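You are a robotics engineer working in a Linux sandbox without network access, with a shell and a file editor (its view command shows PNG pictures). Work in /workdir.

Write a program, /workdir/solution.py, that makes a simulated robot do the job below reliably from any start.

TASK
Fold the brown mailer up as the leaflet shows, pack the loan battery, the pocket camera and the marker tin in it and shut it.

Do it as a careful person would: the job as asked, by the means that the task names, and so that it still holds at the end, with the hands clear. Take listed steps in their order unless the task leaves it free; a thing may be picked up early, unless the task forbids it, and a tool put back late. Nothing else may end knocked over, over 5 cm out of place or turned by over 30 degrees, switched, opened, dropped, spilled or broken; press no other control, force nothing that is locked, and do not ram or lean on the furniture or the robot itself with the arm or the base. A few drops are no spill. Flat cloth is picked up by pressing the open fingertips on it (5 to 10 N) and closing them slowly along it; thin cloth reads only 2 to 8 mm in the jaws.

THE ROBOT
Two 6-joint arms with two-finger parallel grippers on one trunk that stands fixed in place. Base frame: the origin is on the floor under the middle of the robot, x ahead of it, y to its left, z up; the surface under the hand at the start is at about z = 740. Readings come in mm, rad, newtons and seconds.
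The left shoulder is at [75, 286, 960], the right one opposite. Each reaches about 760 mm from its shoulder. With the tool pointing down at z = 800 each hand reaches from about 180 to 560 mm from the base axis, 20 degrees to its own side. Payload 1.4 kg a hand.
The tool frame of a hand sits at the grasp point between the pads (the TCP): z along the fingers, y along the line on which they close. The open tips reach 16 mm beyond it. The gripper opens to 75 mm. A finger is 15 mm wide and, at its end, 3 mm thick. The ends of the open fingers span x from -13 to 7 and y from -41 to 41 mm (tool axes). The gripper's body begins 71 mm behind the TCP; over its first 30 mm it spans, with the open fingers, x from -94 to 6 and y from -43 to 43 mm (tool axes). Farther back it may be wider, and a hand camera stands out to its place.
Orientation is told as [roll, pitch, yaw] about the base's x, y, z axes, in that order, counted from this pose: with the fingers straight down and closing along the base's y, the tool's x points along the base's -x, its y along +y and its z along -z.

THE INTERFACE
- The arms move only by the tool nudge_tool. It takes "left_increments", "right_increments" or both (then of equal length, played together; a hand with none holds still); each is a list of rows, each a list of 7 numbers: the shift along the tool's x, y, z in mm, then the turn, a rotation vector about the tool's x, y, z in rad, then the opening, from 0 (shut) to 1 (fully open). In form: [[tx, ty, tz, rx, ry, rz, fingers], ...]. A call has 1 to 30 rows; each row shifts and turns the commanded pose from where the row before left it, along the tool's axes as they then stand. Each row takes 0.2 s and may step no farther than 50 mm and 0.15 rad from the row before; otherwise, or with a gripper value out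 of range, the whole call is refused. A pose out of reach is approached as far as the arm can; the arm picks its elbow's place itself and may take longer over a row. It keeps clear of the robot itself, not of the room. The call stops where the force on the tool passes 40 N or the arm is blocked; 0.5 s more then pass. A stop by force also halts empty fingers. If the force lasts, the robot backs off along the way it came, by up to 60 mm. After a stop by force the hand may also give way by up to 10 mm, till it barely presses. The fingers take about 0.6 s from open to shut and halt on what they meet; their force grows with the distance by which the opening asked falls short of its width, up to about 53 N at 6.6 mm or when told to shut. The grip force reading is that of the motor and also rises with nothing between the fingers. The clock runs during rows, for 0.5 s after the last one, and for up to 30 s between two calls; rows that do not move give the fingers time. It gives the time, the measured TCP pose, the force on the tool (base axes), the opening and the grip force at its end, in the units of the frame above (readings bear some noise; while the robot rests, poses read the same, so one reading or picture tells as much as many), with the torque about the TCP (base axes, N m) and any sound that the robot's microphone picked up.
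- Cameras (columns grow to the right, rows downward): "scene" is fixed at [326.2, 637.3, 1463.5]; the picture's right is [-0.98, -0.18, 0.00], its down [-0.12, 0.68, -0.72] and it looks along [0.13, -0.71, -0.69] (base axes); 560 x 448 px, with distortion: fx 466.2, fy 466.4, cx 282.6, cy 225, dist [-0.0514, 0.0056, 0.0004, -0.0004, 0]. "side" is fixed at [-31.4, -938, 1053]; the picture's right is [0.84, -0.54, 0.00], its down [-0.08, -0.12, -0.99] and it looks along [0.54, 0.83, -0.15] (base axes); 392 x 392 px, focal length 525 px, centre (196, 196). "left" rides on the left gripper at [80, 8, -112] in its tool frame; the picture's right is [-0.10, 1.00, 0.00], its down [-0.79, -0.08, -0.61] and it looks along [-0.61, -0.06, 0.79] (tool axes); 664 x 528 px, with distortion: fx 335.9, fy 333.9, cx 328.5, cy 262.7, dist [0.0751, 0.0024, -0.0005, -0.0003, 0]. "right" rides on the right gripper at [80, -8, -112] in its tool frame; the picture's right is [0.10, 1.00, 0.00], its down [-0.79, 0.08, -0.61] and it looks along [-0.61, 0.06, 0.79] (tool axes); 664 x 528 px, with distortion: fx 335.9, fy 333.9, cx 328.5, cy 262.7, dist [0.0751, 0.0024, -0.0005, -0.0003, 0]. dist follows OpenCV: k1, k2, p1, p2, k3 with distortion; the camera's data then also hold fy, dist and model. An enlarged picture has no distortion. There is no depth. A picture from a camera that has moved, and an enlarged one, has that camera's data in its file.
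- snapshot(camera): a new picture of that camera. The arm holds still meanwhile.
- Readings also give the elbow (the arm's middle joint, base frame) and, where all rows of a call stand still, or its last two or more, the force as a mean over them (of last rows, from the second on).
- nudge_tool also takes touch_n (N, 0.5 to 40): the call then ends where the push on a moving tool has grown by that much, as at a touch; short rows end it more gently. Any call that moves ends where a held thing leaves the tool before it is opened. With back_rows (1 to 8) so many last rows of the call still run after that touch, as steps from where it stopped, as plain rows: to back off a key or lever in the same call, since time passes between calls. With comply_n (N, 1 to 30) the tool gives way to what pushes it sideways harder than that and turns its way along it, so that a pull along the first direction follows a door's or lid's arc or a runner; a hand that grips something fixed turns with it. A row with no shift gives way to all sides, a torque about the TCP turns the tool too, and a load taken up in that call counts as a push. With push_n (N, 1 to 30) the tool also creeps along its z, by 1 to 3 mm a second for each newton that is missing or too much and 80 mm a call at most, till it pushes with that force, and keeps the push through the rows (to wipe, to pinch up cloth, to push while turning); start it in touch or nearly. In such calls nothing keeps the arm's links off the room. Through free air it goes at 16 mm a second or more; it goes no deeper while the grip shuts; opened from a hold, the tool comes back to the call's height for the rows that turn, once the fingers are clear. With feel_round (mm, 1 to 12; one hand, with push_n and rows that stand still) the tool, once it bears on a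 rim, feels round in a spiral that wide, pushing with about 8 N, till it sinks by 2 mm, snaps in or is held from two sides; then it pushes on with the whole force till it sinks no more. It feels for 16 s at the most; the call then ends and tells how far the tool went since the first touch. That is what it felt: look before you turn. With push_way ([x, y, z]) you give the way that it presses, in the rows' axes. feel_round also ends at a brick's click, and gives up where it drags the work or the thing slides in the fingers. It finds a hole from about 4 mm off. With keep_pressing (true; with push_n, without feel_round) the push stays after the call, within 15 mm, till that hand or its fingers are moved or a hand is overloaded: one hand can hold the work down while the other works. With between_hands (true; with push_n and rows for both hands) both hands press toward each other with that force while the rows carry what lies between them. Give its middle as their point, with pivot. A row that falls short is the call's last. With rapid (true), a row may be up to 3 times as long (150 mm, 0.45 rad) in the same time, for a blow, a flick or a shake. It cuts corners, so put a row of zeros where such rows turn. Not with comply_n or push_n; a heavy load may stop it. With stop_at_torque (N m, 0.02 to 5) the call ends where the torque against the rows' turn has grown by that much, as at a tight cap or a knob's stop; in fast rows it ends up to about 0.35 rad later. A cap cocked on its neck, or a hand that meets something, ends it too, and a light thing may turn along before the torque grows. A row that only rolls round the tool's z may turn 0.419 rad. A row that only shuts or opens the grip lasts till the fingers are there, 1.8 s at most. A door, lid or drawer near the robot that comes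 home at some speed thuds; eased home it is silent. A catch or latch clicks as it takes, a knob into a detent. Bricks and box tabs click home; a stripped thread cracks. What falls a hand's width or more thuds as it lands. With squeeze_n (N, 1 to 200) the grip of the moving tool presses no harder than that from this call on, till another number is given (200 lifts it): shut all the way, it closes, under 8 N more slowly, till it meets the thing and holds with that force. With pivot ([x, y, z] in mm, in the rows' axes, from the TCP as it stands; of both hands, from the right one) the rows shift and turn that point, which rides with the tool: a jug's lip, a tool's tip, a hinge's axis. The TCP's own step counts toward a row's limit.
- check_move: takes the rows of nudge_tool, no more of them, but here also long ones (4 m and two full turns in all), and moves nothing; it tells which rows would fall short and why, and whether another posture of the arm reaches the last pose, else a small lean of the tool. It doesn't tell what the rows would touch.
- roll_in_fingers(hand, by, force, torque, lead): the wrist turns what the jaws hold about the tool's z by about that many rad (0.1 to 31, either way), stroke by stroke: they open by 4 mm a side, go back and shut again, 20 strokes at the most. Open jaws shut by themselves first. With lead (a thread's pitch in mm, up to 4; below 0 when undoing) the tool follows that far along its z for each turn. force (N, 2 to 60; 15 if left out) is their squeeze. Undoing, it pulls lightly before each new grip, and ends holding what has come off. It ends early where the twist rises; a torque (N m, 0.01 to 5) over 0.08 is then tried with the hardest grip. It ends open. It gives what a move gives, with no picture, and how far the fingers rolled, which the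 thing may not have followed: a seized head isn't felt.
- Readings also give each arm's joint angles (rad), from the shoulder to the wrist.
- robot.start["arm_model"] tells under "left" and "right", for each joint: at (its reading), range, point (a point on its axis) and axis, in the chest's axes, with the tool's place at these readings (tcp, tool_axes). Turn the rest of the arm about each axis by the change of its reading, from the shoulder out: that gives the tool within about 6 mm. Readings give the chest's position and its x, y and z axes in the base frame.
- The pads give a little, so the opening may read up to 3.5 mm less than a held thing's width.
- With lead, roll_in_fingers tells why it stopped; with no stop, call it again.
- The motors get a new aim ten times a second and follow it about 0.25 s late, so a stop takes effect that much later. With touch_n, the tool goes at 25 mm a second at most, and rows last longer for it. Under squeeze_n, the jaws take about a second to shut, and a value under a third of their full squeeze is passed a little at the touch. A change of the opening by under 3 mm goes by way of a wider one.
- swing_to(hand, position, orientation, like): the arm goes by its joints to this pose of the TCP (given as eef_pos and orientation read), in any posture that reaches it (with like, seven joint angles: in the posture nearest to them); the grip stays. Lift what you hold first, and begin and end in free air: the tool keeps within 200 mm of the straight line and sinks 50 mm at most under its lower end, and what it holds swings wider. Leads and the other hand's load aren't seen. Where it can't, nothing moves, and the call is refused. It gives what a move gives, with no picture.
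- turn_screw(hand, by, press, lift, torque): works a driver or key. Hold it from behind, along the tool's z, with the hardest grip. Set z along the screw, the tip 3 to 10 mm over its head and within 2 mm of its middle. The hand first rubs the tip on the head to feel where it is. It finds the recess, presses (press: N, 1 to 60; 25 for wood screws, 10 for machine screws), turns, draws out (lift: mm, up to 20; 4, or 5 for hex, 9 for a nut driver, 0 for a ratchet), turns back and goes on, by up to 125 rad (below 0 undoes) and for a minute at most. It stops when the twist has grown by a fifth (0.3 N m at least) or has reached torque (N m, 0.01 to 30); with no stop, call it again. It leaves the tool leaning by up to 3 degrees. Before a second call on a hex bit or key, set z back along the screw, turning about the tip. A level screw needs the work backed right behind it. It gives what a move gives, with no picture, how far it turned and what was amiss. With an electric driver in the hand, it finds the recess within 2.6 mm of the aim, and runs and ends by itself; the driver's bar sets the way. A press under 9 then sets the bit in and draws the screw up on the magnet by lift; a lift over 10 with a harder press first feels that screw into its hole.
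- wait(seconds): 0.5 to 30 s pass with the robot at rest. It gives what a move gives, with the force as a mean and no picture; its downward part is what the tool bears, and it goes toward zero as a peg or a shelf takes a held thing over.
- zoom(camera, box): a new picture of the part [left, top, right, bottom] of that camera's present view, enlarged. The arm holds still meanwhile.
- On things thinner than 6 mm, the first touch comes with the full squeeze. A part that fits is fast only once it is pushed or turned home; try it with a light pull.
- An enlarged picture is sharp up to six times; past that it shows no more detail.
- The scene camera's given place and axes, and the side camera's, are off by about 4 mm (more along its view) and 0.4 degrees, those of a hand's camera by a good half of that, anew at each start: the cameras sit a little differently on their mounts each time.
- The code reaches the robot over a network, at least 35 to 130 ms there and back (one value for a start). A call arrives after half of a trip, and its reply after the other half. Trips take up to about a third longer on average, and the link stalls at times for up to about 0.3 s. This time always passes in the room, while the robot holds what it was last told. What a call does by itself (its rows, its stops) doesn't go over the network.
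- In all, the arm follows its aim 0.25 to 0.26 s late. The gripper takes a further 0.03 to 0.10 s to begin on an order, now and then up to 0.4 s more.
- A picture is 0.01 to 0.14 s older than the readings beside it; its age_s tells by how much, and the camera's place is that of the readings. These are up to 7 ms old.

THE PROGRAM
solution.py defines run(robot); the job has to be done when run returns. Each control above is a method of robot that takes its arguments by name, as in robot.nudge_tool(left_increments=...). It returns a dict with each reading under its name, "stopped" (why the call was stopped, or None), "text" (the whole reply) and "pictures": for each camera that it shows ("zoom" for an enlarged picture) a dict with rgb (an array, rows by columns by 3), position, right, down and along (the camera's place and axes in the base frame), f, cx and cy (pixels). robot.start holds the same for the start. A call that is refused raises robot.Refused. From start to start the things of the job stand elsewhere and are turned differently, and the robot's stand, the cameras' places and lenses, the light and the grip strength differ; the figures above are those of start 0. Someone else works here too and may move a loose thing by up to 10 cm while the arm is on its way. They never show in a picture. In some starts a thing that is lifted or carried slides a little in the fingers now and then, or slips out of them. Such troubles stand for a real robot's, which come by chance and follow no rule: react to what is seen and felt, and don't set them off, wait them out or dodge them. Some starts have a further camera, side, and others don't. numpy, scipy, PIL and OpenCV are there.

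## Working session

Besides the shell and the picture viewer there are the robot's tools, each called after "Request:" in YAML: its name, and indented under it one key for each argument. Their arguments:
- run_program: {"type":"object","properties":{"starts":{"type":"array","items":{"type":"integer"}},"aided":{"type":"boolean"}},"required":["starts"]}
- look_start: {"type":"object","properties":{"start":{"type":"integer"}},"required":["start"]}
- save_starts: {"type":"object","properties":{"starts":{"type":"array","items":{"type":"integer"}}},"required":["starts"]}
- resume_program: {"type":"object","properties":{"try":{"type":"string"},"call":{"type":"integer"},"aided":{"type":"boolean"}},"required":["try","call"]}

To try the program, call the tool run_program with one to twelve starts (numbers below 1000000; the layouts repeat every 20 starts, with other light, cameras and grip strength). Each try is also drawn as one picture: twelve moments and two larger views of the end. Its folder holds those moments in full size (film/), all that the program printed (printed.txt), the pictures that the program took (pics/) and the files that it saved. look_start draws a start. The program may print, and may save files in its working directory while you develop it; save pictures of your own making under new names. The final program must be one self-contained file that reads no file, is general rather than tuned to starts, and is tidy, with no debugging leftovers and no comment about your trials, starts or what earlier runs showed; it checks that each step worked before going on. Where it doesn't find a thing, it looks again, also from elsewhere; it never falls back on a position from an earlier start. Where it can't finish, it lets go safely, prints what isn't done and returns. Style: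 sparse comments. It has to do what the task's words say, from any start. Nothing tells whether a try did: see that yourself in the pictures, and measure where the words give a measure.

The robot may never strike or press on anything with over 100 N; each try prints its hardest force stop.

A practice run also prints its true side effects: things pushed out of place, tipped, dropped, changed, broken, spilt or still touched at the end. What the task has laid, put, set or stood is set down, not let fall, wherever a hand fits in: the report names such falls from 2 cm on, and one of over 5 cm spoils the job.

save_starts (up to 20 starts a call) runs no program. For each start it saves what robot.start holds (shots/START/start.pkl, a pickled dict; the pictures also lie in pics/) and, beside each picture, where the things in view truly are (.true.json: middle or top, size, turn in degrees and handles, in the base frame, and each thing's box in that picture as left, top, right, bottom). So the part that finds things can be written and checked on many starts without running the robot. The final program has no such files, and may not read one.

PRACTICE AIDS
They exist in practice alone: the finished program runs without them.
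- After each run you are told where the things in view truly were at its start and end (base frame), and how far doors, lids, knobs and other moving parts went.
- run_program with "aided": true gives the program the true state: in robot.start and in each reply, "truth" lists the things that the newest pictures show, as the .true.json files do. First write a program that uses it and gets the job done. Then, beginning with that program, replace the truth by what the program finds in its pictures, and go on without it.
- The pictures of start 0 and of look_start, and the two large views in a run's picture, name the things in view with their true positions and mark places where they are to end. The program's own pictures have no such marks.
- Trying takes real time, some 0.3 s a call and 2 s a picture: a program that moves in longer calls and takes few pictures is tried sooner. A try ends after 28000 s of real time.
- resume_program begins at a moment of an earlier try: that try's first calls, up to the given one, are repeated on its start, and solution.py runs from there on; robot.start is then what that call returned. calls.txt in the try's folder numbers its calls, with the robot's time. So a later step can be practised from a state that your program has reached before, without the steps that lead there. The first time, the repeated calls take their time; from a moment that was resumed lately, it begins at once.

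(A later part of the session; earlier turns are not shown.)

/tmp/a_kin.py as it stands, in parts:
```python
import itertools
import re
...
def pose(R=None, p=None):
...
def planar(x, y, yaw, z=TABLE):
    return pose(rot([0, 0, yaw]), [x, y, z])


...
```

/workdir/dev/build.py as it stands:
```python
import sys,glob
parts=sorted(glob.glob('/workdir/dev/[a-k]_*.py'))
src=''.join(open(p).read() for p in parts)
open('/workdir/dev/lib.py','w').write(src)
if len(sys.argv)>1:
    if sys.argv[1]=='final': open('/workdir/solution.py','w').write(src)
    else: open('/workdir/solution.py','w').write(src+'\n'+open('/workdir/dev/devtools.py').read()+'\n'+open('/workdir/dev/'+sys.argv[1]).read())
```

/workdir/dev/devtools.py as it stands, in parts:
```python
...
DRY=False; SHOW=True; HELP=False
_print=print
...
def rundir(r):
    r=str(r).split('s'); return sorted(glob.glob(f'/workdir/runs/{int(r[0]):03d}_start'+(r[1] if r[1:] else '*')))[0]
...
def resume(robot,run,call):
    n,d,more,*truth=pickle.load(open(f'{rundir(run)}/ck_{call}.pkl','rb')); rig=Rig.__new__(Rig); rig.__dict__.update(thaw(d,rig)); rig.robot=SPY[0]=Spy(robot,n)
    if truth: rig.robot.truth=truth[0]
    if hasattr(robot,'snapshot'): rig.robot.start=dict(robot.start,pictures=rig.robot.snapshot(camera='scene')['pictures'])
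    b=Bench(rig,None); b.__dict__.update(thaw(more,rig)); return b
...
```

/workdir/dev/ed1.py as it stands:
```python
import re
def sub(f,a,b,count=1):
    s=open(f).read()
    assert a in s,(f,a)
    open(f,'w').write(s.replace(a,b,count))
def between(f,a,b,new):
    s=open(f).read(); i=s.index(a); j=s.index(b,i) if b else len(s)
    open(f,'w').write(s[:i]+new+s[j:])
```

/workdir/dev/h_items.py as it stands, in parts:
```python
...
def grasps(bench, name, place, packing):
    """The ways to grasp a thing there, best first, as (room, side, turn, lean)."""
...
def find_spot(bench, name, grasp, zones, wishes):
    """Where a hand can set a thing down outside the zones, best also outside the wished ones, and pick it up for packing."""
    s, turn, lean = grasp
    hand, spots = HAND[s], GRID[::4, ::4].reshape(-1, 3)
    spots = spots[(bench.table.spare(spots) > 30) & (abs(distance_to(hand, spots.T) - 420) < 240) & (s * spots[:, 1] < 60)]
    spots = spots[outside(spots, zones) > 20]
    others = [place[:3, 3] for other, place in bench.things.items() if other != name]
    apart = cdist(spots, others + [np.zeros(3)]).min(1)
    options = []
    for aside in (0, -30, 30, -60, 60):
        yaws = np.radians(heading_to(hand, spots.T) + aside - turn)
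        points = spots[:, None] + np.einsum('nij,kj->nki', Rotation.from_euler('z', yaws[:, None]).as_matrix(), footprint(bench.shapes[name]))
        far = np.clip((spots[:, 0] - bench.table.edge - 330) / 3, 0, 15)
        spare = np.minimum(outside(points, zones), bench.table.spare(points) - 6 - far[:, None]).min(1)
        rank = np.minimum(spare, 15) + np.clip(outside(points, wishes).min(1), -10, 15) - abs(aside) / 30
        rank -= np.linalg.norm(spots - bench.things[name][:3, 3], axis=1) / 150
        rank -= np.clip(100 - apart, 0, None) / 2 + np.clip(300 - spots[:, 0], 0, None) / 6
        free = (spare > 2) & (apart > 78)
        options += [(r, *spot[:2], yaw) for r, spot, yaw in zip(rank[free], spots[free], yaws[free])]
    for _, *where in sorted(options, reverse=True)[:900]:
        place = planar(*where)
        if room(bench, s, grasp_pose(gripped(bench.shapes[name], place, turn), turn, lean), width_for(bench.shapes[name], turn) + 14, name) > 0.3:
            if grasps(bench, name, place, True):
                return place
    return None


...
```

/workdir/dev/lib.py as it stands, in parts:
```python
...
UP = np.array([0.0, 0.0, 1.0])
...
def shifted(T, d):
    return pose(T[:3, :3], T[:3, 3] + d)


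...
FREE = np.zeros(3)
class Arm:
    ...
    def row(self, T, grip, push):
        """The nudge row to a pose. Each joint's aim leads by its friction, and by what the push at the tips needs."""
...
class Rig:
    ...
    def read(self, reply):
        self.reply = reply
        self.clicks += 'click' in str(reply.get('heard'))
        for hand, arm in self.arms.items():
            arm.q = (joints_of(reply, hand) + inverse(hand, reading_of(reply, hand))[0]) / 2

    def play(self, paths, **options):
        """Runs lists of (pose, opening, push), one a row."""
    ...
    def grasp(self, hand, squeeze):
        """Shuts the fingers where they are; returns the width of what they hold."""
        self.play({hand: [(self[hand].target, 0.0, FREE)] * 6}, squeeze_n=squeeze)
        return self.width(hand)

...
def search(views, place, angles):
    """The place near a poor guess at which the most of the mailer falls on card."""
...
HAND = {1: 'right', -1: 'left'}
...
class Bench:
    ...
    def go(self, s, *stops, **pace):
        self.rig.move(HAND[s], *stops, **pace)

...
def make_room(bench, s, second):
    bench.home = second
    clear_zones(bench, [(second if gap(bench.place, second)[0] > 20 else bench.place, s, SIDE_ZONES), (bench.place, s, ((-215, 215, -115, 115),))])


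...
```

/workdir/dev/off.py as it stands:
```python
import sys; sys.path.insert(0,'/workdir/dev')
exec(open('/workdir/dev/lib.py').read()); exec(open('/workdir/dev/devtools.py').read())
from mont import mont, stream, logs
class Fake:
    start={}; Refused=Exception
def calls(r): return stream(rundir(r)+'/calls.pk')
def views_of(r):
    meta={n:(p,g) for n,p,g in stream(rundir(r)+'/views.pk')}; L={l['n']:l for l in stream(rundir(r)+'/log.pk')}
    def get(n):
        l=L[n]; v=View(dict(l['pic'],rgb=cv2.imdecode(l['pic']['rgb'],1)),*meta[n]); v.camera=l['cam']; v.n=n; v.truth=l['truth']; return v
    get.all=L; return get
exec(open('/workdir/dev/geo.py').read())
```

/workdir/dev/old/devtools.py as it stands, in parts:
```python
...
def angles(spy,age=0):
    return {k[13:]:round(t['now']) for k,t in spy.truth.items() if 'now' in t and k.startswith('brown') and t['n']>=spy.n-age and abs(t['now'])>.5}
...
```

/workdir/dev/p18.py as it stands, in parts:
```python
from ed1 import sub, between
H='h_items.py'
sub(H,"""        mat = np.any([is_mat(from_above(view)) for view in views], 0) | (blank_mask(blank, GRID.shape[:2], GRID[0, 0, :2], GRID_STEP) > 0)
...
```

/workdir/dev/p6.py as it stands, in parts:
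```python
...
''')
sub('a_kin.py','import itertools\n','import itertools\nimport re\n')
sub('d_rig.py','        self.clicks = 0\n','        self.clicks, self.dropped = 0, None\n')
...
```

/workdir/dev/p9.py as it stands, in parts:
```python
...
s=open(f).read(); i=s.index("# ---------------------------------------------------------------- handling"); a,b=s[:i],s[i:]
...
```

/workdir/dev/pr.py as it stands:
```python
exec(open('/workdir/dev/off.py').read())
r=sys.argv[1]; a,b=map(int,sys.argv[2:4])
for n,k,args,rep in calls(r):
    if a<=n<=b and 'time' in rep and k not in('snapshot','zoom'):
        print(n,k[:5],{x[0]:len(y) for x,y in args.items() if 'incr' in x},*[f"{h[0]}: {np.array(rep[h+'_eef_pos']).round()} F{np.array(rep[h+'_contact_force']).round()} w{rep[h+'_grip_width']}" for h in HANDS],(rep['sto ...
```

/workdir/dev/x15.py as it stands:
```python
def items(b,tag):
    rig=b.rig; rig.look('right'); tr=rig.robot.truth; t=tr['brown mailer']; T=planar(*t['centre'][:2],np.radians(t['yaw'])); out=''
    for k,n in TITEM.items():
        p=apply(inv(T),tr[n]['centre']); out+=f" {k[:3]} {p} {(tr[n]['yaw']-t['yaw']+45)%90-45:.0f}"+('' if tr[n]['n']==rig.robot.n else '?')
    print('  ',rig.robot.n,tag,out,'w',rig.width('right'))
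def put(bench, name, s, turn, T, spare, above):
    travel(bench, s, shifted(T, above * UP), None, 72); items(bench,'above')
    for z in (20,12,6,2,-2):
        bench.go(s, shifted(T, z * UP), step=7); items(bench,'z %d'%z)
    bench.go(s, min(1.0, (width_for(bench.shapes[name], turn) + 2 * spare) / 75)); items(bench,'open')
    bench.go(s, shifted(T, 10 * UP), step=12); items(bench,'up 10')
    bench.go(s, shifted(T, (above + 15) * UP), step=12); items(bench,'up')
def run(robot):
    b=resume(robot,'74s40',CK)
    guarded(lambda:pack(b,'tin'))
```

```bash
cd /workdir/dev; sed -i 's/,CK)/,394)/' x15.py; cat > p23.py <<'EOF'
from ed1 import sub
f='h_items.py'
sub(f,"""    for _, *where in sorted(options, reverse=True)[:900]:
        place = planar(*where)
""","""    later = copy.copy(bench)
    later.place = bench.home @ pose(p=[0, 20, 0])
    for _, *where in sorted(options, reverse=True)[:900]:
        place = planar(*where)
""")
sub(f,"            if grasps(bench, name, place, True):\n                return place","            if grasps(bench, name, place, True) and grasps(later, name, place, True):\n                return place")
sub('a_kin.py',"import itertools","import copy\nimport itertools")
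EOF
python3 p23.py; head -16 a_kin.py; python3 build.py x15.py; cat > t39.py <<'EOF'
import sys; __name__='x'; exec(open('/workdir/dev/off.py').read()); DRY=True
note=lambda *a:_print(*a)
Rig.play=lambda s,p,**o:[s[h].row(*r) for h in p for r in p[h][-1:]]; Rig.settle=lambda s,h:None
def carry(b,name,grasp,place,*a): _print('   carry',name,b.things[name][:2,3],'->',place[:2,3],grasp); b.things[name]=place
locate=lambda *a:None
import re
for r in sys.argv[1:]:
    n=int(re.search(r'(\d+) STAGE make room',open(rundir(r)+'/notes.txt').read()).group(1))
    b=resume(Fake(),r,n); t0=time.time(); _print(r,b.place[:2,3],b.second[:2,3],b.table.edge,b.table.right,b.table.left,b.lead); b.holds={}
    try: make_room(b,b.lead,b.second)
    except Unfinished as e: _print('   FAIL',e)
    b.place=b.second@pose(p=[0,20,0]); b.angles.update(back=86,lid=4)
    _print('   ',{k:(P[:2,3].round().tolist(),[round(g[0],1) for g in grasps(b,k,P,True)[:2]]) for k,P in b.things.items()},round(time.time()-t0,1))
EOF
python3 t39.py 74s75 74s43 74s49 74s56 74s45 67s53 2>&1 | cut -c1-250
```

```text
import copy
import itertools
import re

import numpy as np
import cv2
from scipy.optimize import least_squares
from scipy.spatial.distance import cdist
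from scipy.spatial.transform import Rotation

HANDS = ('left', 'right')
SIDE = {'left': 1, 'right': -1}
TABLE = 740.0
UP = np.array([0.0, 0.0, 1.0])
DOWN_AXES = np.diag([-1.0, 1.0, -1.0])
JOINT_ZERO = np.array([0, 0, 1, 1, 1, 0]) * np.pi / 2
74s75 [331.9  21.3] [405.  25.] 190.5 -200.0 422.5 -1
   carry battery [402.3 376.9] -> [480. 410.] [-1, 0, 33]
   carry camera [ 530.3 -176.2] -> [590. -20.] [1, 0, 33]
    {'battery': ([480.0, 410.0], [np.float64(3.3)]), 'camera': ([590.0, -20.0], [np.float64(0.3)]), 'tin': ([591.0, -100.0], [np.float64(1.0), np.float64(0.9)])} 0.3
74s43 [339.5 -12.8] [405. -15.] 185.5 -392.5 232.5 1
While trying to move the battery: there is no way to move it aside
   carry camera [ 374.7 -332. ] -> [ 490. -330.] [1, 180, 33]
While trying to move the battery: there is no way to move it aside
While trying to move the battery: there is no way to move it aside
While trying to move the battery: there is no way to move it aside
   FAIL could not make room for folding
    {'camera': ([490.0, -330.0], [np.float64(3.3)]), 'battery': ([238.0, 209.0], []), 'tin': ([622.0, -299.0], [np.float64(1.5), np.float64(1.5)])} 1.1
74s49 [343.4  -9.2] [405.    1.6] 190.5 -307.5 320.0 -1
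    {'tin': ([658.0, -195.0], [np.float64(0.4), np.float64(0.4)]), 'battery': ([490.0, 330.0], [np.float64(3.3)]), 'camera': ([530.0, -271.0], [np.float64(2.3)])} 0.0
74s56 [338.4  -4.2] [405.    2.5] 185.5 -300.0 320.0 -1
   carry battery [288.1 296.2] -> [490. 300.] [-1, 180, 6]
   carry camera [ 475.8 -224.6] -> [ 510. -270.] [1, 0, -10]
   carry tin [ 252.5 -172.5] -> [ 600. -190.] [1, 100, 33]
    {'camera': ([510.0, -270.0], [np.float64(2.4)]), 'tin': ([600.0, -190.0], [np.float64(1.3), np.float64(1.6)]), 'battery': ([490.0, 300.0], [np.float64(3.3)])} 0.8
74s45 [399.   20.7] [405.  25.] 238.0 -197.5 425.0 -1
   carry tin [ 267.  -159.8] -> [590. -40.] [1, 80, 33]
    {'camera': ([607.0, -142.0], [np.float64(1.1)]), 'battery': ([472.0, 417.0], [np.float64(3.3)]), 'tin': ([590.0, -40.0], [np.float64(0.7)])} 0.9
67s53 [350.6  -7.5] [405.   -9.4] 200.5 -347.5 272.5 1
Traceback (most recent call last):
  File "/workdir/dev/t39.py", line 10, in <module>
    try: make_room(b,b.lead,b.second)
         ~~~~~~~~~^^^^^^^^^^^^^^^^^^^
  File "<string>", line 2380, in make_room
  File "<string>", line 1632, in clear_zones
  File "<string>", line 1582, in move_aside
  File "<string>", line 1374, in grasps
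  File "<string>", line 1326, in room
  File "<string>", line 1526, in beyond
AttributeError: 'Table' object has no attribute 'open'
```

Request:
resume_program:
  try: "074_start40"
  call: 394
  aided: true

```text
start 40: the program ran to its end; ended at 798 s after 29 calls; force stops 0; side effects: none; picture: runs/075_start40/film.png
truly, at the start (base frame, mm): brown mailer middle [390.0, -20.0, 741.0], turned -114.0 degrees; loan battery middle [453.0, 262.0, 753.0], turned 76.0 degrees; brown mailer inside top [393.0, -22.0, 742.0], turned -114.0 degrees; pocket camera middle [675.0, -287.0, 754.0], turned 141.0 degrees; marker tin middle [509.0, -238.0, 752.0], turned -87.0 degrees; brown mailer front wall middle [319.0, 11.0, 741.0], turned to 0.0 degrees (shut 90.0, open 0.0); brown mailer left front ear middle [367.0, 116.0, 741.0], turned to -0.0 degrees (shut 90.0, open 0.0); brown mailer left outer wall middle [439.0, 92.0, 741.0], turned to -0.0 degrees (shut 90.0, open 0.0); brown mailer left wall top middle [450.0, 118.0, 741.0], turned to -0.0 degrees (shut 90.0, open 0.0); brown mailer left inner wall middle [461.0, 143.0, 741.0], turned to 0.0 degrees (shut 90.0, open 0.0); brown mailer right front ear middle [274.0, -96.0, 741.0], turned to -0.0 degrees (shut 90.0, open 0.0); brown mailer right inner wall middle [318.0, -183.0, 741.0], turned to 0.0 degrees (shut 90.0, open 0.0); brown mailer right wall top middle [329.0, -158.0, 741.0], turned to -0.0 degrees (shut 90.0, open 0.0); brown mailer left back ear middle [505.0, 55.0, 741.0], turned to 0.0 degrees (shut 90.0, open 0.0); brown mailer back wall middle [460.0, -51.0, 741.0], turned to -0.0 degrees (shut 90.0, open 0.0); brown mailer right outer wall middle [341.0,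 -132.0, 741.0], turned to -0.0 degrees (shut 90.0, open 0.0)
truly, at the end (base frame, mm): brown mailer middle [406.0, 8.0, 741.0], turned -91.0 degrees; loan battery middle [410.0, 66.0, 755.0], turned -5.0 degrees; brown mailer inside top [410.0, 8.0, 742.0], turned -91.0 degrees; pocket camera middle [411.0, -53.0, 756.0], turned -83.0 degrees; marker tin middle [412.0, 6.0, 754.0], turned -86.0 degrees; brown mailer lid middle [464.0, 7.0, 843.0], turned to -0.0 degrees (shut 90.0, open 0.0); brown mailer tuck flap middle [469.0, 7.0, 915.0], turned to -0.1 degrees (shut 90.0, open 0.0); brown mailer front wall middle [354.0, 10.0, 767.0], turned to 88.5 degrees (shut 90.0, open 0.0); brown mailer right wall top middle [404.0, -85.0, 793.0], turned to 92.2 degrees (shut 90.0, open 0.0); brown mailer right lid wing middle [461.0, -99.0, 844.0], turned to 0.2 degrees (shut 90.0, open 0.0); brown mailer back wall middle [459.0, 7.0, 767.0], turned to 86.2 degrees (shut 90.0, open 0.0); brown mailer right inner wall middle [404.0, -82.0, 768.0], turned to 87.0 degrees (shut 90.0, open 0.0); brown mailer right front ear middle [374.0, -84.0, 766.0], turned to 89.4 degrees (shut 90.0, open 0.0); brown mailer right outer wall middle [404.0, -88.0, 767.0], turned to 89.5 degrees (shut 90.0, open 0.0); brown mailer left wall top middle [408.0, 102.0, 793.0], turned to 93.0 degrees (shut 90.0, open 0.0); brown mailer right back ear middle [434.0, -86.0, 767.0], turned to 89.4 degrees (shut 90.0, open 0.0)
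truly, parts that move: brown mailer front wall turns from 90 (shut) to 0 (open) degrees: 0 at the start, 0 to 148.3 on the way, 88.5 at the end; brown mailer left front ear turns from 90 (shut) to 0 (open) degrees: -0 at the start, -15.6 to 146.5 on the way, 89.4 at the end; brown mailer left outer wall turns from 90 (shut) to 0 (open) degrees: -0 at the start, -0 to 90.5 on the way, 89.5 at the end; brown mailer left wall top turns from 90 (shut) to 0 (open) degrees: -0 at the start, -0.1 to 100.8 on the way, 93 at the end; brown mailer left inner wall turns from 90 (shut) to 0 (open) degrees: 0 at the start, 0 to 108.5 on the way, 86.1 at the end; brown mailer right front ear turns from 90 (shut) to 0 (open) degrees: -0 at the start, -15.6 to 147.7 on the way, 89.4 at the end; brown mailer right inner wall turns from 90 (shut) to 0 (open) degrees: 0 at the start, 0 to 108 on the way, 87 at the end; brown mailer right wall top turns from 90 (shut) to 0 (open) degrees: -0 at the start, -0.1 to 100.6 on the way, 92.2 at the end
END t 797.7 calls 423 cpu 2
```

```bash
cd /workdir/dev; cat ../runs/075_start40*/notes.txt | cut -c1-200
```

```text
   398 FOUND tin right [1.  1.1] 0 1.0  
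   400 hover tin 1.0 [0.1 0.5 0. ]
   403 width tin 44.3
   404 detour 142 1
   406 above  bat [-49.    1.1  15. ] -1 cam [51.   2.9 16. ] 0 tin [ 1.9  5.  76. ] 5 w 44.3
   408 z 20  bat [-49.    1.1  15. ] -1 cam [51.   2.9 16. ] 0 tin [ 1.9  6.  36. ] 5 w 44.3
   410 z 12  bat [-49.    1.1  15. ] -1 cam [51.   2.9 16. ] 0 tin [ 1.9  6.  28. ] 5 w 44.3
   412 z 6  bat [-49.    1.1  15. ] -1 cam [51.   2.9 16. ] 0 tin [ 1.9  6.  21. ] 5 w 44.3
   414 z 2  bat [-49.    1.1  15. ] -1 cam [51.   2.9 16. ] 0 tin [ 2.9  5.1 17. ] 5 w 44.3
   416 z -2  bat [-49.    1.1  15. ] -1 cam [51.   2.9 16. ] 0 tin [ 1.9  6.  14. ] 5 w 44.3
   418 open  bat [-58.1   3.   15. ] -4 cam [60.9  6.1 16. ] 8 tin [ 1.9  6.  14. ] 5 w 50.4
   420 up 10  bat [-58.1   3.   15. ] -4 cam [60.9  6.1 16. ] 8 tin [ 1.9  6.  14. ] 5 w 50.4
   422 up  bat [-58.1   3.   15. ] -4 cam [60.9  6.1 16. ] 8 tin [ 1.9  6.  14. ] 5 w 50.4
END t 797.7 calls 423 cpu 2
```

```bash
cd /workdir/dev; python3 - <<'EOF'
s=open('x15.py').read()
a=s.index("    for z in"); b=s.index("    bench.go(s, shifted(T, 10 * UP), step=12)")
s=s[:a]+'''    bench.go(s, shifted(T, 10 * UP), shifted(T, -2 * UP), step=7); items(bench,'down')
    rig=bench.rig; h=HAND[s]; X=rig[h].target
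    rig.play({h:[(X,41/75,FREE)]*3}); items(bench,'41')
    rig.play({h:[(X,w/75,FREE) for w in (44.5,48,48)]}); items(bench,'48 in steps'); rig.grasp(h,30); items(bench,'shut')
    rig.play({h:[(X,41/75,FREE)]*3}); rig.play({h:[(X,50.4/75,FREE)]*2}); items(bench,'41, 50'); rig.grasp(h,30)
    rig.play({h:[(X,50.4/75,FREE)]*2}); items(bench,'50 direct'); rig.grasp(h,30)
    bench.go(s,50.4/75); items(bench,'as before')
'''+s[b:]
open('x15.py','w').write(s)
EOF
python3 build.py x15.py; sed -n '/STAGE make room/,/STAGE raise the front/p' ../runs/074_start43/notes.txt | cut -c1-120;  grep -E "put|nearer" ../runs/074_start43/notes.txt; python3 t39.py 74s43 | head -5; cat >> t39.py <<'EOF'
EOF
python3 - <<'EOF'
import re
exec(open('/workdir/dev/off.py').read())
b=resume(Fake(),'74s43',int(re.search(r'(\d+) STAGE make room',open(rundir('74s43')+'/notes.txt').read()).group(1)))
_print({k:P[:2,3] for k,P in b.things.items()})
EOF
```

```text
   169 STAGE make room at the sides 
   174 FOUND battery left [-0.6 -2.9] 1 0.99  
   176 FOUND battery left [-3.  -0.3] 0 1.0  
   180 FOUND camera right [ 2.2 -2. ] 0 1.0  
   182 hover camera 1.0 [-0.2  1.8  0.3]
   185 width camera 35.6
   186 width camera 35.6
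   187 put camera [ 0.2 -2.4 -1. ]
   191 FOUND camera right [1.7 1.5] 0 1.0  
   193 STAGE raise the front wall and fold the ears in 
   58 put battery [-1.3  1.1 -0.8]
   95 put tin [-1.6 -0.4 -2.5]
   187 put camera [ 0.2 -2.4 -1. ]
   385 put battery [-0.6 -0.6 -0.9]
   403 put camera [-1.7  0.4 -0.7]
   421 put tin [-2.8 -2.8 -3.7]
74s43 [339.5 -12.8] [405. -15.] 185.5 -392.5 232.5 1
While trying to move the battery: there is no way to move it aside
   carry camera [ 374.7 -332. ] -> [ 490. -330.] [1, 180, 33]
While trying to move the battery: there is no way to move it aside
While trying to move the battery: there is no way to move it aside
{'camera': array([ 374.7, -332. ]), 'battery': array([237.7, 208.7]), 'tin': array([ 622.4, -299.4])}
```

Request:
resume_program:
  try: "074_start40"
  call: 394
  aided: true

```text
start 40: the program ran to its end; ended at 809 s after 34 calls; force stops 0; side effects: none; picture: runs/076_start40/film.png
truly, at the start (base frame, mm): brown mailer middle [390.0, -20.0, 741.0], turned -114.0 degrees; loan battery middle [453.0, 262.0, 753.0], turned 76.0 degrees; brown mailer inside top [393.0, -22.0, 742.0], turned -114.0 degrees; pocket camera middle [675.0, -287.0, 754.0], turned 141.0 degrees; marker tin middle [509.0, -238.0, 752.0], turned -87.0 degrees; brown mailer front wall middle [319.0, 11.0, 741.0], turned to 0.0 degrees (shut 90.0, open 0.0); brown mailer left front ear middle [367.0, 116.0, 741.0], turned to -0.0 degrees (shut 90.0, open 0.0); brown mailer left outer wall middle [439.0, 92.0, 741.0], turned to -0.0 degrees (shut 90.0, open 0.0); brown mailer left wall top middle [450.0, 118.0, 741.0], turned to -0.0 degrees (shut 90.0, open 0.0); brown mailer left inner wall middle [461.0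, 143.0, 741.0], turned to 0.0 degrees (shut 90.0, open 0.0); brown mailer right front ear middle [274.0, -96.0, 741.0], turned to -0.0 degrees (shut 90.0, open 0.0); brown mailer right inner wall middle [318.0, -183.0, 741.0], turned to 0.0 degrees (shut 90.0, open 0.0); brown mailer right wall top middle [329.0, -158.0, 741.0], turned to -0.0 degrees (shut 90.0, open 0.0); brown mailer left back ear middle [505.0, 55.0, 741.0], turned to 0.0 degrees (shut 90.0, open 0.0); brown mailer back wall middle [460.0, -51.0, 741.0], turned to -0.0 degrees (shut 90.0, open 0.0); brown mailer right outer wall middle [341.0, -132.0, 741.0], turned to -0.0 degrees (shut 90.0, open 0.0)
truly, at the end (base frame, mm): brown mailer middle [406.0, 8.0, 741.0], turned -91.0 degrees; loan battery middle [409.0, 65.0, 755.0], turned -5.0 degrees; brown mailer inside top [410.0, 8.0, 742.0], turned -91.0 degrees; pocket camera middle [411.0, -52.0, 756.0], turned -85.0 degrees; marker tin middle [412.0, 5.0, 754.0], turned -86.0 degrees; brown mailer lid middle [464.0, 7.0, 843.0], turned to -0.0 degrees (shut 90.0, open 0.0); brown mailer tuck flap middle [469.0, 7.0, 915.0], turned to -0.1 degrees (shut 90.0, open 0.0); brown mailer front wall middle [354.0, 10.0, 767.0], turned to 88.5 degrees (shut 90.0, open 0.0); brown mailer right wall top middle [404.0, -85.0, 793.0], turned to 92.2 degrees (shut 90.0, open 0.0); brown mailer right lid wing middle [461.0, -99.0, 844.0], turned to 0.2 degrees (shut 90.0, open 0.0); brown mailer right inner wall middle [404.0, -82.0, 768.0], turned to 87.0 degrees (shut 90.0, open 0.0); brown mailer back wall middle [459.0, 7.0, 767.0], turned to 86.2 degrees (shut 90.0, open 0.0); brown mailer right front ear middle [374.0, -84.0, 766.0], turned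 to 89.4 degrees (shut 90.0, open 0.0); brown mailer right outer wall middle [404.0, -88.0, 767.0], turned to 89.5 degrees (shut 90.0, open 0.0); brown mailer left wall top middle [408.0, 102.0, 793.0], turned to 93.0 degrees (shut 90.0, open 0.0); brown mailer right back ear middle [434.0, -86.0, 767.0], turned to 89.4 degrees (shut 90.0, open 0.0)
truly, parts that move: brown mailer front wall turns from 90 (shut) to 0 (open) degrees: 0 at the start, 0 to 88.5 on the way, 88.5 at the end; brown mailer left front ear turns from 90 (shut) to 0 (open) degrees: -0 at the start, -0 to 89.4 on the way, 89.4 at the end; brown mailer left outer wall turns from 90 (shut) to 0 (open) degrees: -0 at the start, -0 to 89.5 on the way, 89.5 at the end; brown mailer left wall top turns from 90 (shut) to 0 (open) degrees: -0 at the start, -0 to 93 on the way, 93 at the end; brown mailer left inner wall turns from 90 (shut) to 0 (open) degrees: 0 at the start, 0 to 86.2 on the way, 86.2 at the end; brown mailer right front ear turns from 90 (shut) to 0 (open) degrees: -0 at the start, -0 to 89.4 on the way, 89.4 at the end; brown mailer right inner wall turns from 90 (shut) to 0 (open) degrees: 0 at the start, 0 to 87 on the way, 87 at the end; brown mailer right wall top turns from 90 (shut) to 0 (open) degrees: -0 at the start, -0 to 92.2 on the way, 92.2 at the end
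END t 808.5 calls 428 cpu 1
```

```bash
cd /workdir/dev; cat ../runs/076_start40*/notes.txt | cut -c1-200
```

```text
   398 FOUND tin right [0.7 1. ] 0 1.0  
   400 hover tin 1.0 [1.3 0.7 0. ]
   403 width tin 44.4
   404 detour 142 1
   406 above  bat [-49.    1.1  15. ] -1 cam [51.   2.9 16. ] 0 tin [ 1.9  6.  75. ] 5 w 44.4
   408 down  bat [-49.    1.1  15. ] -1 cam [51.   2.9 16. ] 0 tin [ 1.9  6.  14. ] 5 w 44.4
   410 41  bat [-49.    1.1  15. ] -1 cam [51.   2.9 16. ] 0 tin [ 1.9  6.  14. ] 5 w 44.4
   412 48 in steps  bat [-57.   2.  15.] -4 cam [59.9  6.  16. ] 6 tin [ 1.9  6.  14. ] 5 w 48.3
   414 shut  bat [-57.   2.  15.] -4 cam [59.9  6.  16. ] 6 tin [ 2.9  6.1 14. ] 5 w 44.2
   417 41, 50  bat [-57.   2.  15.] -4 cam [59.9  6.  16. ] 6 tin [ 2.9  6.1 14. ] 5 w 50.2
   420 50 direct  bat [-57.   2.  15.] -4 cam [59.9  6.  16. ] 6 tin [ 2.9  6.1 14. ] 5 w 50.4
   423 as before  bat [-57.   2.  15.] -4 cam [59.9  6.  16. ] 6 tin [ 2.9  6.1 14. ] 5 w 50.0
   425 up 10  bat [-57.   2.  15.] -4 cam [59.9  6.  16. ] 6 tin [ 2.9  6.1 14. ] 5 w 50.0
   427 up  bat [-57.   2.  15.] -4 cam [59.9  6.  16. ] 6 tin [ 2.9  6.1 14. ] 5 w 50.0
END t 808.5 calls 428 cpu 1
```

```bash
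cd /workdir/dev; python3 - <<'EOF'
s=open('x15.py').read()
a=s.index("    rig.play({h:[(X,41"); b=s.index("    bench.go(s, shifted(T, 10 * UP), step=12)")
s=s[:a]+'''    rig.play({h:[(X,46.5/75,FREE)]}); items(bench,'46.5 direct'); rig.grasp(h,30)
    rig.play({h:[(X,48.5/75,FREE)]}); items(bench,'48.5 direct'); rig.grasp(h,30)
    rig.play({h:[(X,50.4/75,FREE)]}); items(bench,'50 direct')
'''+s[b:]
open('x15.py','w').write(s)
EOF
python3 build.py x15.py; python3 pr.py 75s40 417 417 | cut -c1-600
```

```text
417 nudge {'r': 3} l: [337. 134. 930.] F[1. 0. 1.] w75.2 r: [407.  10. 770.] F[ 0. -0.  1.] w50.4 
```

Request:
resume_program:
  try: "074_start40"
  call: 394
  aided: true

```text
start 40: the program ran to its end; ended at 802 s after 27 calls; force stops 0; side effects: none; picture: runs/077_start40/film.png
truly, at the start (base frame, mm): brown mailer middle [390.0, -20.0, 741.0], turned -114.0 degrees; loan battery middle [453.0, 262.0, 753.0], turned 76.0 degrees; brown mailer inside top [393.0, -22.0, 742.0], turned -114.0 degrees; pocket camera middle [675.0, -287.0, 754.0], turned 141.0 degrees; marker tin middle [509.0, -238.0, 752.0], turned -87.0 degrees; brown mailer front wall middle [319.0, 11.0, 741.0], turned to 0.0 degrees (shut 90.0, open 0.0); brown mailer left front ear middle [367.0, 116.0, 741.0], turned to -0.0 degrees (shut 90.0, open 0.0); brown mailer left outer wall middle [439.0, 92.0, 741.0], turned to -0.0 degrees (shut 90.0, open 0.0); brown mailer left wall top middle [450.0, 118.0, 741.0], turned to -0.0 degrees (shut 90.0, open 0.0); brown mailer left inner wall middle [461.0, 143.0, 741.0], turned to 0.0 degrees (shut 90.0, open 0.0); brown mailer right front ear middle [274.0, -96.0, 741.0], turned to -0.0 degrees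 (shut 90.0, open 0.0); brown mailer right inner wall middle [318.0, -183.0, 741.0], turned to 0.0 degrees (shut 90.0, open 0.0); brown mailer right wall top middle [329.0, -158.0, 741.0], turned to -0.0 degrees (shut 90.0, open 0.0); brown mailer left back ear middle [505.0, 55.0, 741.0], turned to 0.0 degrees (shut 90.0, open 0.0); brown mailer back wall middle [460.0, -51.0, 741.0], turned to -0.0 degrees (shut 90.0, open 0.0); brown mailer right outer wall middle [341.0, -132.0, 741.0], turned to -0.0 degrees (shut 90.0, open 0.0)
truly, at the end (base frame, mm): brown mailer middle [406.0, 8.0, 741.0], turned -91.0 degrees; loan battery middle [409.0, 65.0, 755.0], turned -5.0 degrees; brown mailer inside top [410.0, 8.0, 742.0], turned -91.0 degrees; pocket camera middle [411.0, -55.0, 756.0], turned -82.0 degrees; marker tin middle [412.0, 6.0, 754.0], turned -85.0 degrees; brown mailer lid middle [464.0, 7.0, 843.0], turned to -0.0 degrees (shut 90.0, open 0.0); brown mailer tuck flap middle [469.0, 7.0, 915.0], turned to -0.1 degrees (shut 90.0, open 0.0); brown mailer front wall middle [354.0, 10.0, 767.0], turned to 88.5 degrees (shut 90.0, open 0.0); brown mailer right wall top middle [404.0, -85.0, 793.0], turned to 92.2 degrees (shut 90.0, open 0.0); brown mailer right lid wing middle [461.0, -99.0, 844.0], turned to 0.2 degrees (shut 90.0, open 0.0); brown mailer right inner wall middle [404.0, -82.0, 768.0], turned to 87.0 degrees (shut 90.0, open 0.0); brown mailer back wall middle [459.0, 7.0, 767.0], turned to 86.2 degrees (shut 90.0, open 0.0); brown mailer right front ear middle [374.0, -84.0, 766.0], turned to 89.4 degrees (shut 90.0, open 0.0); brown mailer right outer wall middle [404.0, -88.0, 767.0], turned to 89.5 degrees (shut 90.0, open 0.0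); brown mailer left wall top middle [408.0, 102.0, 793.0], turned to 93.0 degrees (shut 90.0, open 0.0); brown mailer right back ear middle [434.0, -86.0, 767.0], turned to 89.4 degrees (shut 90.0, open 0.0)
truly, parts that move: brown mailer front wall turns from 90 (shut) to 0 (open) degrees: 0 at the start, 0 to 88.5 on the way, 88.5 at the end; brown mailer left front ear turns from 90 (shut) to 0 (open) degrees: -0 at the start, -0 to 89.4 on the way, 89.4 at the end; brown mailer left outer wall turns from 90 (shut) to 0 (open) degrees: -0 at the start, -0 to 89.5 on the way, 89.5 at the end; brown mailer left wall top turns from 90 (shut) to 0 (open) degrees: -0 at the start, -0 to 93 on the way, 93 at the end; brown mailer left inner wall turns from 90 (shut) to 0 (open) degrees: 0 at the start, 0 to 86.2 on the way, 86.2 at the end; brown mailer right front ear turns from 90 (shut) to 0 (open) degrees: -0 at the start, -0 to 89.4 on the way, 89.4 at the end; brown mailer right inner wall turns from 90 (shut) to 0 (open) degrees: 0 at the start, 0 to 87 on the way, 87 at the end; brown mailer right wall top turns from 90 (shut) to 0 (open) degrees: -0 at the start, -0 to 92.2 on the way, 92.2 at the end
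END t 801.5 calls 421 cpu 1
```

```bash
cd /workdir/dev; cat ../runs/077_start40*/notes.txt | cut -c1-200
```

```text
   398 FOUND tin right [1.  1.5] 0 1.0  
   400 hover tin 1.0 [-0.6 -0.3  0. ]
   403 width tin 44.3
   404 detour 142 1
   406 above  bat [-49.    1.1  15. ] -1 cam [51.   2.9 16. ] 0 tin [ 1.9  5.  76. ] 6 w 44.3
   408 down  bat [-49.    1.1  15. ] -1 cam [51.   2.9 16. ] 0 tin [ 1.9  5.  14. ] 6 w 44.3
   410 46.5 direct  bat [-57.   2.  15.] -4 cam [62.9  6.1 16. ] 9 tin [ 2.9  5.1 14. ] 6 w 49.2
   413 48.5 direct  bat [-57.   2.  15.] -4 cam [62.9  6.1 16. ] 9 tin [ 1.9  5.  14. ] 6 w 48.3
   416 50 direct  bat [-57.   2.  15.] -4 cam [62.9  6.1 16. ] 9 tin [ 1.9  6.  14. ] 6 w 50.4
   418 up 10  bat [-57.   2.  15.] -4 cam [62.9  6.1 16. ] 9 tin [ 1.9  6.  14. ] 6 w 50.4
   420 up  bat [-57.   2.  15.] -4 cam [62.9  6.1 16. ] 9 tin [ 1.9  6.  14. ] 6 w 50.4
END t 801.5 calls 421 cpu 1
```

```bash
cd /workdir/dev; cat build.py; wc -l [a-k]_*.py; grep -n "show(\|note(\|anchor(" [a-k]_*.py | wc -l
```

```text
import sys,glob
parts=sorted(glob.glob('/workdir/dev/[a-k]_*.py'))
src=''.join(open(p).read() for p in parts)
open('/workdir/dev/lib.py','w').write(src)
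if len(sys.argv)>1:
    if sys.argv[1]=='final': open('/workdir/solution.py','w').write(src)
    else: open('/workdir/solution.py','w').write(src+'\n'+open('/workdir/dev/devtools.py').read()+'\n'+open('/workdir/dev/'+sys.argv[1]).read())
   155 a_kin.py
    77 b_model.py
   167 c_vision.py
   252 d_rig.py
    80 e_setup.py
   186 f_track.py
   249 g_bench.py
   475 h_items.py
   365 i_fold.py
   220 j_shut.py
   193 k_job.py
  2419 total
44
```

```bash
cd /workdir/dev; cat devtools.py; cat x11.py; grep -n "show(\|note(\|anchor(\|stash(" [a-k]_*.py | cut -c1-220
```

```text
import pickle, time, os, copy, glob
np.set_printoptions(precision=1,suppress=True,linewidth=200)
DRY=False; SHOW=True; HELP=False
_print=print
def print(*a,**k):
    if '/runs/' not in os.getcwd(): return _print(*a,**k)
    with open('notes.txt','a') as o: _print(*a,file=o)
    if str(a[0]).startswith(('END','FAILED','Stopped','The mailer is')): _print(*a)
class Spy:
    """dev wrapper: counts calls, logs pictures and replies"""
    def __init__(s,robot,n=0):
        s.r=robot; s.start=robot.start; s.Refused=robot.Refused; s.n=n; s.tag=''; s.truth={}; s.note(robot.start); s.k=0; s.t=0
    def note(s,r):
        for t in r.get('truth') or []: s.truth[t['name']]=dict(t,n=s.n)
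    def __getattr__(s,k):
        def f(**a):
            r=getattr(s.r,k)(**a); s.n+=1; s.note(r); s.t=r.get('time',s.t)
            with open('calls.pk','ab') as o: pickle.dump((s.n,k,a,{x:y for x,y in r.items() if x not in('pictures','truth')}),o)
            for c,p in r.get('pictures',{}).items():
                p=dict(p,rgb=cv2.imencode('.jpg',p['rgb'],[cv2.IMWRITE_JPEG_QUALITY,97,cv2.IMWRITE_JPEG_SAMPLING_FACTOR,cv2.IMWRITE_JPEG_SAMPLING_FACTOR_444])[1])
                with open('log.pk','ab') as o: pickle.dump(dict(cam=a.get('camera',c),pic=p,tag=f'{s.n} {s.tag}',truth=r.get('truth'),n=s.n),o)
                s.k+=1
            if r.get('heard'): print('   HEARD',s.n,r['heard'])
            for l in r.get('text','').split('\n'):
                if 'out of reach' in l: print('   SHORT',s.n,l[:200])
            return r
        return f
SPY=[None]
def note(*a):
    if not DRY: print('  ',SPY[0].n if SPY[0] else '',*a)
_look=Rig.look
def look(self,*a):
    v=_look(self,*a); v.n=self.robot.n; v.camera=a[0]
    with open('views.pk','ab') as o: pickle.dump((v.n,v.place,self.gains[a[0]]),o)
    return v
Rig.look=look
def freeze(o):
    if type(o).__name__ in ('Arm','Table'): return ('@',type(o).__name__,freeze(o.__dict__))
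    if type(o).__name__ in ('Rig','Spy'): return ('@@',)
    if isinstance(o,dict): return {k:freeze(v) for k,v in o.items() if k!='pictures'}
    if isinstance(o,(list,tuple)): return type(o)(freeze(v) for v in o)
    return o
def thaw(o,rig):
    if isinstance(o,tuple) and len(o) and isinstance(o[0],str) and o[0]=='@':
        c=globals()[o[1]]; x=c.__new__(c); x.__dict__.update(thaw(o[2],rig)); return x
    if isinstance(o,tuple) and len(o) and isinstance(o[0],str) and o[0]=='@@': return rig
    if isinstance(o,dict): return {k:thaw(v,rig) for k,v in o.items()}
    if isinstance(o,(list,tuple)): return type(o)(thaw(v,rig) for v in o)
    return o
def rundir(r):
    r=str(r).split('s'); return sorted(glob.glob(f'/workdir/runs/{int(r[0]):03d}_start'+(r[1] if r[1:] else '*')))[0]
def save(b,name=''):
    if DRY: return
    rig=b.rig; pickle.dump((rig.robot.n,freeze(rig.__dict__),freeze({k:v for k,v in b.__dict__.items() if k not in('rig','views')}),rig.robot.truth),open(f'ck_{rig.robot.n}.pkl','wb'))
    if name: print('CK',name,rig.robot.n,'t',rig.reply['time'])
def resume(robot,run,call):
    n,d,more,*truth=pickle.load(open(f'{rundir(run)}/ck_{call}.pkl','rb')); rig=Rig.__new__(Rig); rig.__dict__.update(thaw(d,rig)); rig.robot=SPY[0]=Spy(robot,n)
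    if truth: rig.robot.truth=truth[0]
    if hasattr(robot,'snapshot'): rig.robot.start=dict(robot.start,pictures=rig.robot.snapshot(camera='scene')['pictures'])
    b=Bench(rig,None); b.__dict__.update(thaw(more,rig)); return b
TN={'base':'','front':'front wall','back':'back wall','lid':'lid','tuck':'tuck flap'}
for _m,_s in(('+','right'),('-','left')):
    for _a,_b in (('front ear','front ear'),('back ear','back ear'),('outer','outer wall'),('top','wall top'),('inner','inner wall'),('wing','lid wing')): TN[_a+_m]=_s+' '+_b
TITEM={'battery':'loan battery','camera':'pocket camera','tin':'marker tin'}
def tangles(spy,age=10**6):
    return {k:spy.truth['brown mailer '+n]['now'] for k,n in TN.items() if n and 'brown mailer '+n in spy.truth and spy.truth['brown mailer '+n]['n']>=spy.n-age}
def tplace(spy,name='brown mailer'):
    t=spy.truth[name]; return planar(*t['centre'][:2],np.radians(t['yaw']))
def short(k): return k.replace('front ear','fe').replace('back ear','be').replace('outer','o').replace('inner','i').replace('top','t').replace('wing','w').replace('front','F').replace('back','B')
LAST={}
def changed(a):
    s=' '.join(f'{short(k)}={v:.0f}' for k,v in a.items() if abs(v-LAST.get(k,0))>1.5)
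    LAST.update({k:v for k,v in a.items() if abs(v-LAST.get(k,0))>1.5}); return s
def show(b,tag,cam='scene'):
    if DRY or not SHOW: return
    rig=b.rig; spy=rig.robot; spy.tag=str(tag)
    if cam=='scene': rig.look('scene',apply(b.place,[0,30,40]),230)
    else: rig.look(cam)
    spy.tag=''; t=spy.truth.get('brown mailer'); pos=''
    if t and t['n']==spy.n and hasattr(b,'off'):
        d=difference(inv(b.place)@b.off@tplace(spy)); pos=f"| {d[0]:.0f},{d[1]:.0f},{np.degrees(d[5]):.0f} tilt {t['tilt']}"
    print(f"   {spy.n} {tag}: ",changed(tangles(spy,0)),pos)
_track=track
def track(views,place,angles,ranges,locked):
    spy=SPY[0]; t0=time.process_time(); p,a,e=_track(views,place,angles,ranges,locked); b=BENCH[0]
    with open('tracks.pk','ab') as o: pickle.dump(dict(ns=[v.n for v in views],place=place,angles=angles,ranges=ranges,locked=list(locked),off=getattr(b,'off',None),truth=dict(spy.truth)),o)
    if 'brown mailer' not in spy.truth or not hasattr(b,'off'):
        print(f'  {spy.n} SEE',changed(a),np.r_[p[:2,3],np.degrees(yaw_of(p))]); return p,a,e
    T=b.off@tplace(spy); d=difference(inv(T)@p); ta=tangles(spy,len(views)); m=difference(inv(place)@T)
    def merged(x): return {k:(v+x.get('inner'+k[3:],0) if k[:3]=='top' else v) for k,v in x.items() if k[:5]!='inner' and k not in locked}
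    err={k:merged(a)[k]-v for k,v in merged({k:v for k,v in tangles(spy).items()}).items() if k in ta}
    bad=np.hypot(*d[:2])>4 or abs(d[5])>.035 or any(abs(x)>7 for x in err.values())
    print(f'  {spy.n} SEE',changed(ta),f'| moved {m[0]:.0f},{m[1]:.0f},{np.degrees(m[5]):.0f} | err {d[0]:.1f},{d[1]:.1f},{np.degrees(d[5]):.1f}',' '.join(f'{short(k)}:{x:+.0f}' for k,x in err.items() if abs(x)>2.5),f'{time.process_time()-t0:.1f}s t={spy.t:.0f}','TRACKBAD' if bad else '')
    if bad and HELP: return T,{**a,**{k:v for k,v in ta.items() if k not in locked}},e
    return p,a,e
BENCH=[None]
_init=Bench.__init__
def init(self,*a): _init(self,*a); BENCH[0]=self
Bench.__init__=init
_inspect=Bench.inspect
def inspect(self,*a,**k):
    if DRY:
        for s in HAND:
            if s not in self.holds: self.watch(s)
        return
    _inspect(self,*a,**k); save(self)
Bench.inspect=inspect
def anchor(b):
    if 'brown mailer' in SPY[0].truth: b.off=b.place@inv(tplace(SPY[0])); note('off',difference(b.off)*[1,1,1,57,57,57])
def stash(b,*a):
    b.lead,b.first,b.second=a; return ''
def fresh(robot):
    SPY[0]=Spy(robot); return SPY[0]

def tthing(name):
    spy=SPY[0]; b=BENCH[0]
    if TITEM[name] not in spy.truth: return None
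    T=tplace(spy,TITEM[name])@(planar(0,0,-np.pi/2,0)@pose(p=[-9,0,0]) if name=='camera' else np.eye(4))
    return getattr(b,'off',np.eye(4))@T
_find=find_thing
def find_thing(b,view,name,*a):
    f=_find(b,view,name,*a); T=tthing(name); spy=SPY[0]
    if T is None:
        if f is not None: print('  ',view.n,'FOUND',name,f[0][:2,3],round(f[1],2))
        return f
    uv=view.project(T[:3,3]); inview=(uv>25).all() and (uv<np.array(view.rgb.shape[1::-1])-25).all()
    if f is None:
        if inview: print('  ',view.n,'MISSED',name,view.camera,uv)
    else:
        d=difference(inv(T)@f[0]); a=np.degrees(d[5]); a={'tin':0,'battery':(a+90)%180-90,'camera':a}[name]
        print('  ',view.n,'FOUND',name,view.camera,d[:2],round(a),round(f[1],2),f[2] if f[2]!=THINGS[name][0] else '','ITEMBAD' if np.hypot(*d[:2])>6 or abs(a)>8 else '')
    return f
def guarded(f):
    import traceback
    try: f()
    except (Unfinished,Mishap) as e: print('FAILED',str(e)[:80],'<'.join(x.name for x in traceback.extract_tb(e.__traceback__)[::-1][:5]))
    print('END t',SPY[0].t,'calls',SPY[0].n,'cpu',round(time.process_time()))
_run=run
def run(robot):
    guarded(lambda:_run(fresh(robot)))
d_rig.py:119:        note('LEFT', why[:40])
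d_rig.py:140:            note('settle', hand, arm.lost, round(distance, 1))
d_rig.py:231:        note('misfit', len(sizes), np.sort(sizes))
e_setup.py:48:        note('scene', difference(inv(blank) @ rig.scene_error @ view.given @ seen[0]) * [1, 1, 1, 57, 57, 57])
f_track.py:181:        note('support', confirmed, refuted)
g_bench.py:88:            note('hold', s, self.reached(s, PAD) - [*spot, CARD])
g_bench.py:93:        show(self, 'pinched %.1f' % width)
g_bench.py:143:            note('STEP', what)
g_bench.py:246:        note('drag', spots, share, done, ends - points[:, -1])
h_items.py:188:        note('detour', height, len(stops))
h_items.py:282:    note('hover', name, round(share, 2), difference(inv(place) @ now)[[0, 1, 5]] * [1, 1, 57])
h_items.py:292:    note('width', name, bench.rig.width(HAND[s]))
h_items.py:301:    note('put', name, bench.rig[HAND[s]].pose[:3, 3] - T[:3, 3])
h_items.py:445:    note('draw nearer', name, s, along, pull)
i_fold.py:80:    show(bench, 'lifted')
i_fold.py:84:    show(bench, 'propped')
i_fold.py:97:    show(bench, crease + ' over')
i_fold.py:155:    show(bench, 'front over')
i_fold.py:185:    show(bench, panel + ' over')
i_fold.py:201:    show(bench, wall + ' pushed')
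i_fold.py:232:    show(bench, 'raised')
i_fold.py:249:    show(bench, 'over')
i_fold.py:252:    show(bench, 'astride', hand)
i_fold.py:255:    show(bench, 'down', hand)
i_fold.py:261:    show(bench, 'shut %.1f %s' % (rig.width(hand), bench.reached(s)), hand)
i_fold.py:263:    show(bench, 'drawn %.1f %s' % (rig.width(hand), bench.reached(s)), hand)
i_fold.py:312:    show(bench, 'tilted')
i_fold.py:315:    show(bench, 'under')
j_shut.py:17:    show(bench, 'tuck over')
j_shut.py:34:    show(bench, 'lid back')
j_shut.py:65:    show(bench, 'wing shut %.1f' % rig.width(hand))
j_shut.py:77:        note('corner', bench.reached(s, (0, -2.4, 15.6)))
j_shut.py:122:        show(bench, 'bent %d %d' % pair[1][1:3])
j_shut.py:133:        show(bench, 'steered %d %s %s %.1f' % (lid, miss, trim, rig.width(hand)))
j_shut.py:156:    show(bench, 'entered, opened')
j_shut.py:176:    note('gaps', gaps)
j_shut.py:183:    show(bench, 'pressed')
j_shut.py:186:    show(bench, 'released')
k_job.py:39:    note('realign', round(u), round(v), round(yaw * 57))
k_job.py:73:    note('shows', name, len(card), card.sum())
k_job.py:142:    note('table', bench.table.edge, bench.table.right, bench.table.left, s, first[:2, 3])
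k_job.py:148:    anchor(bench)
k_job.py:180:        anchor(bench)
k_job.py:183:            note('STAGE', what, stash(bench, s, first, second))
```

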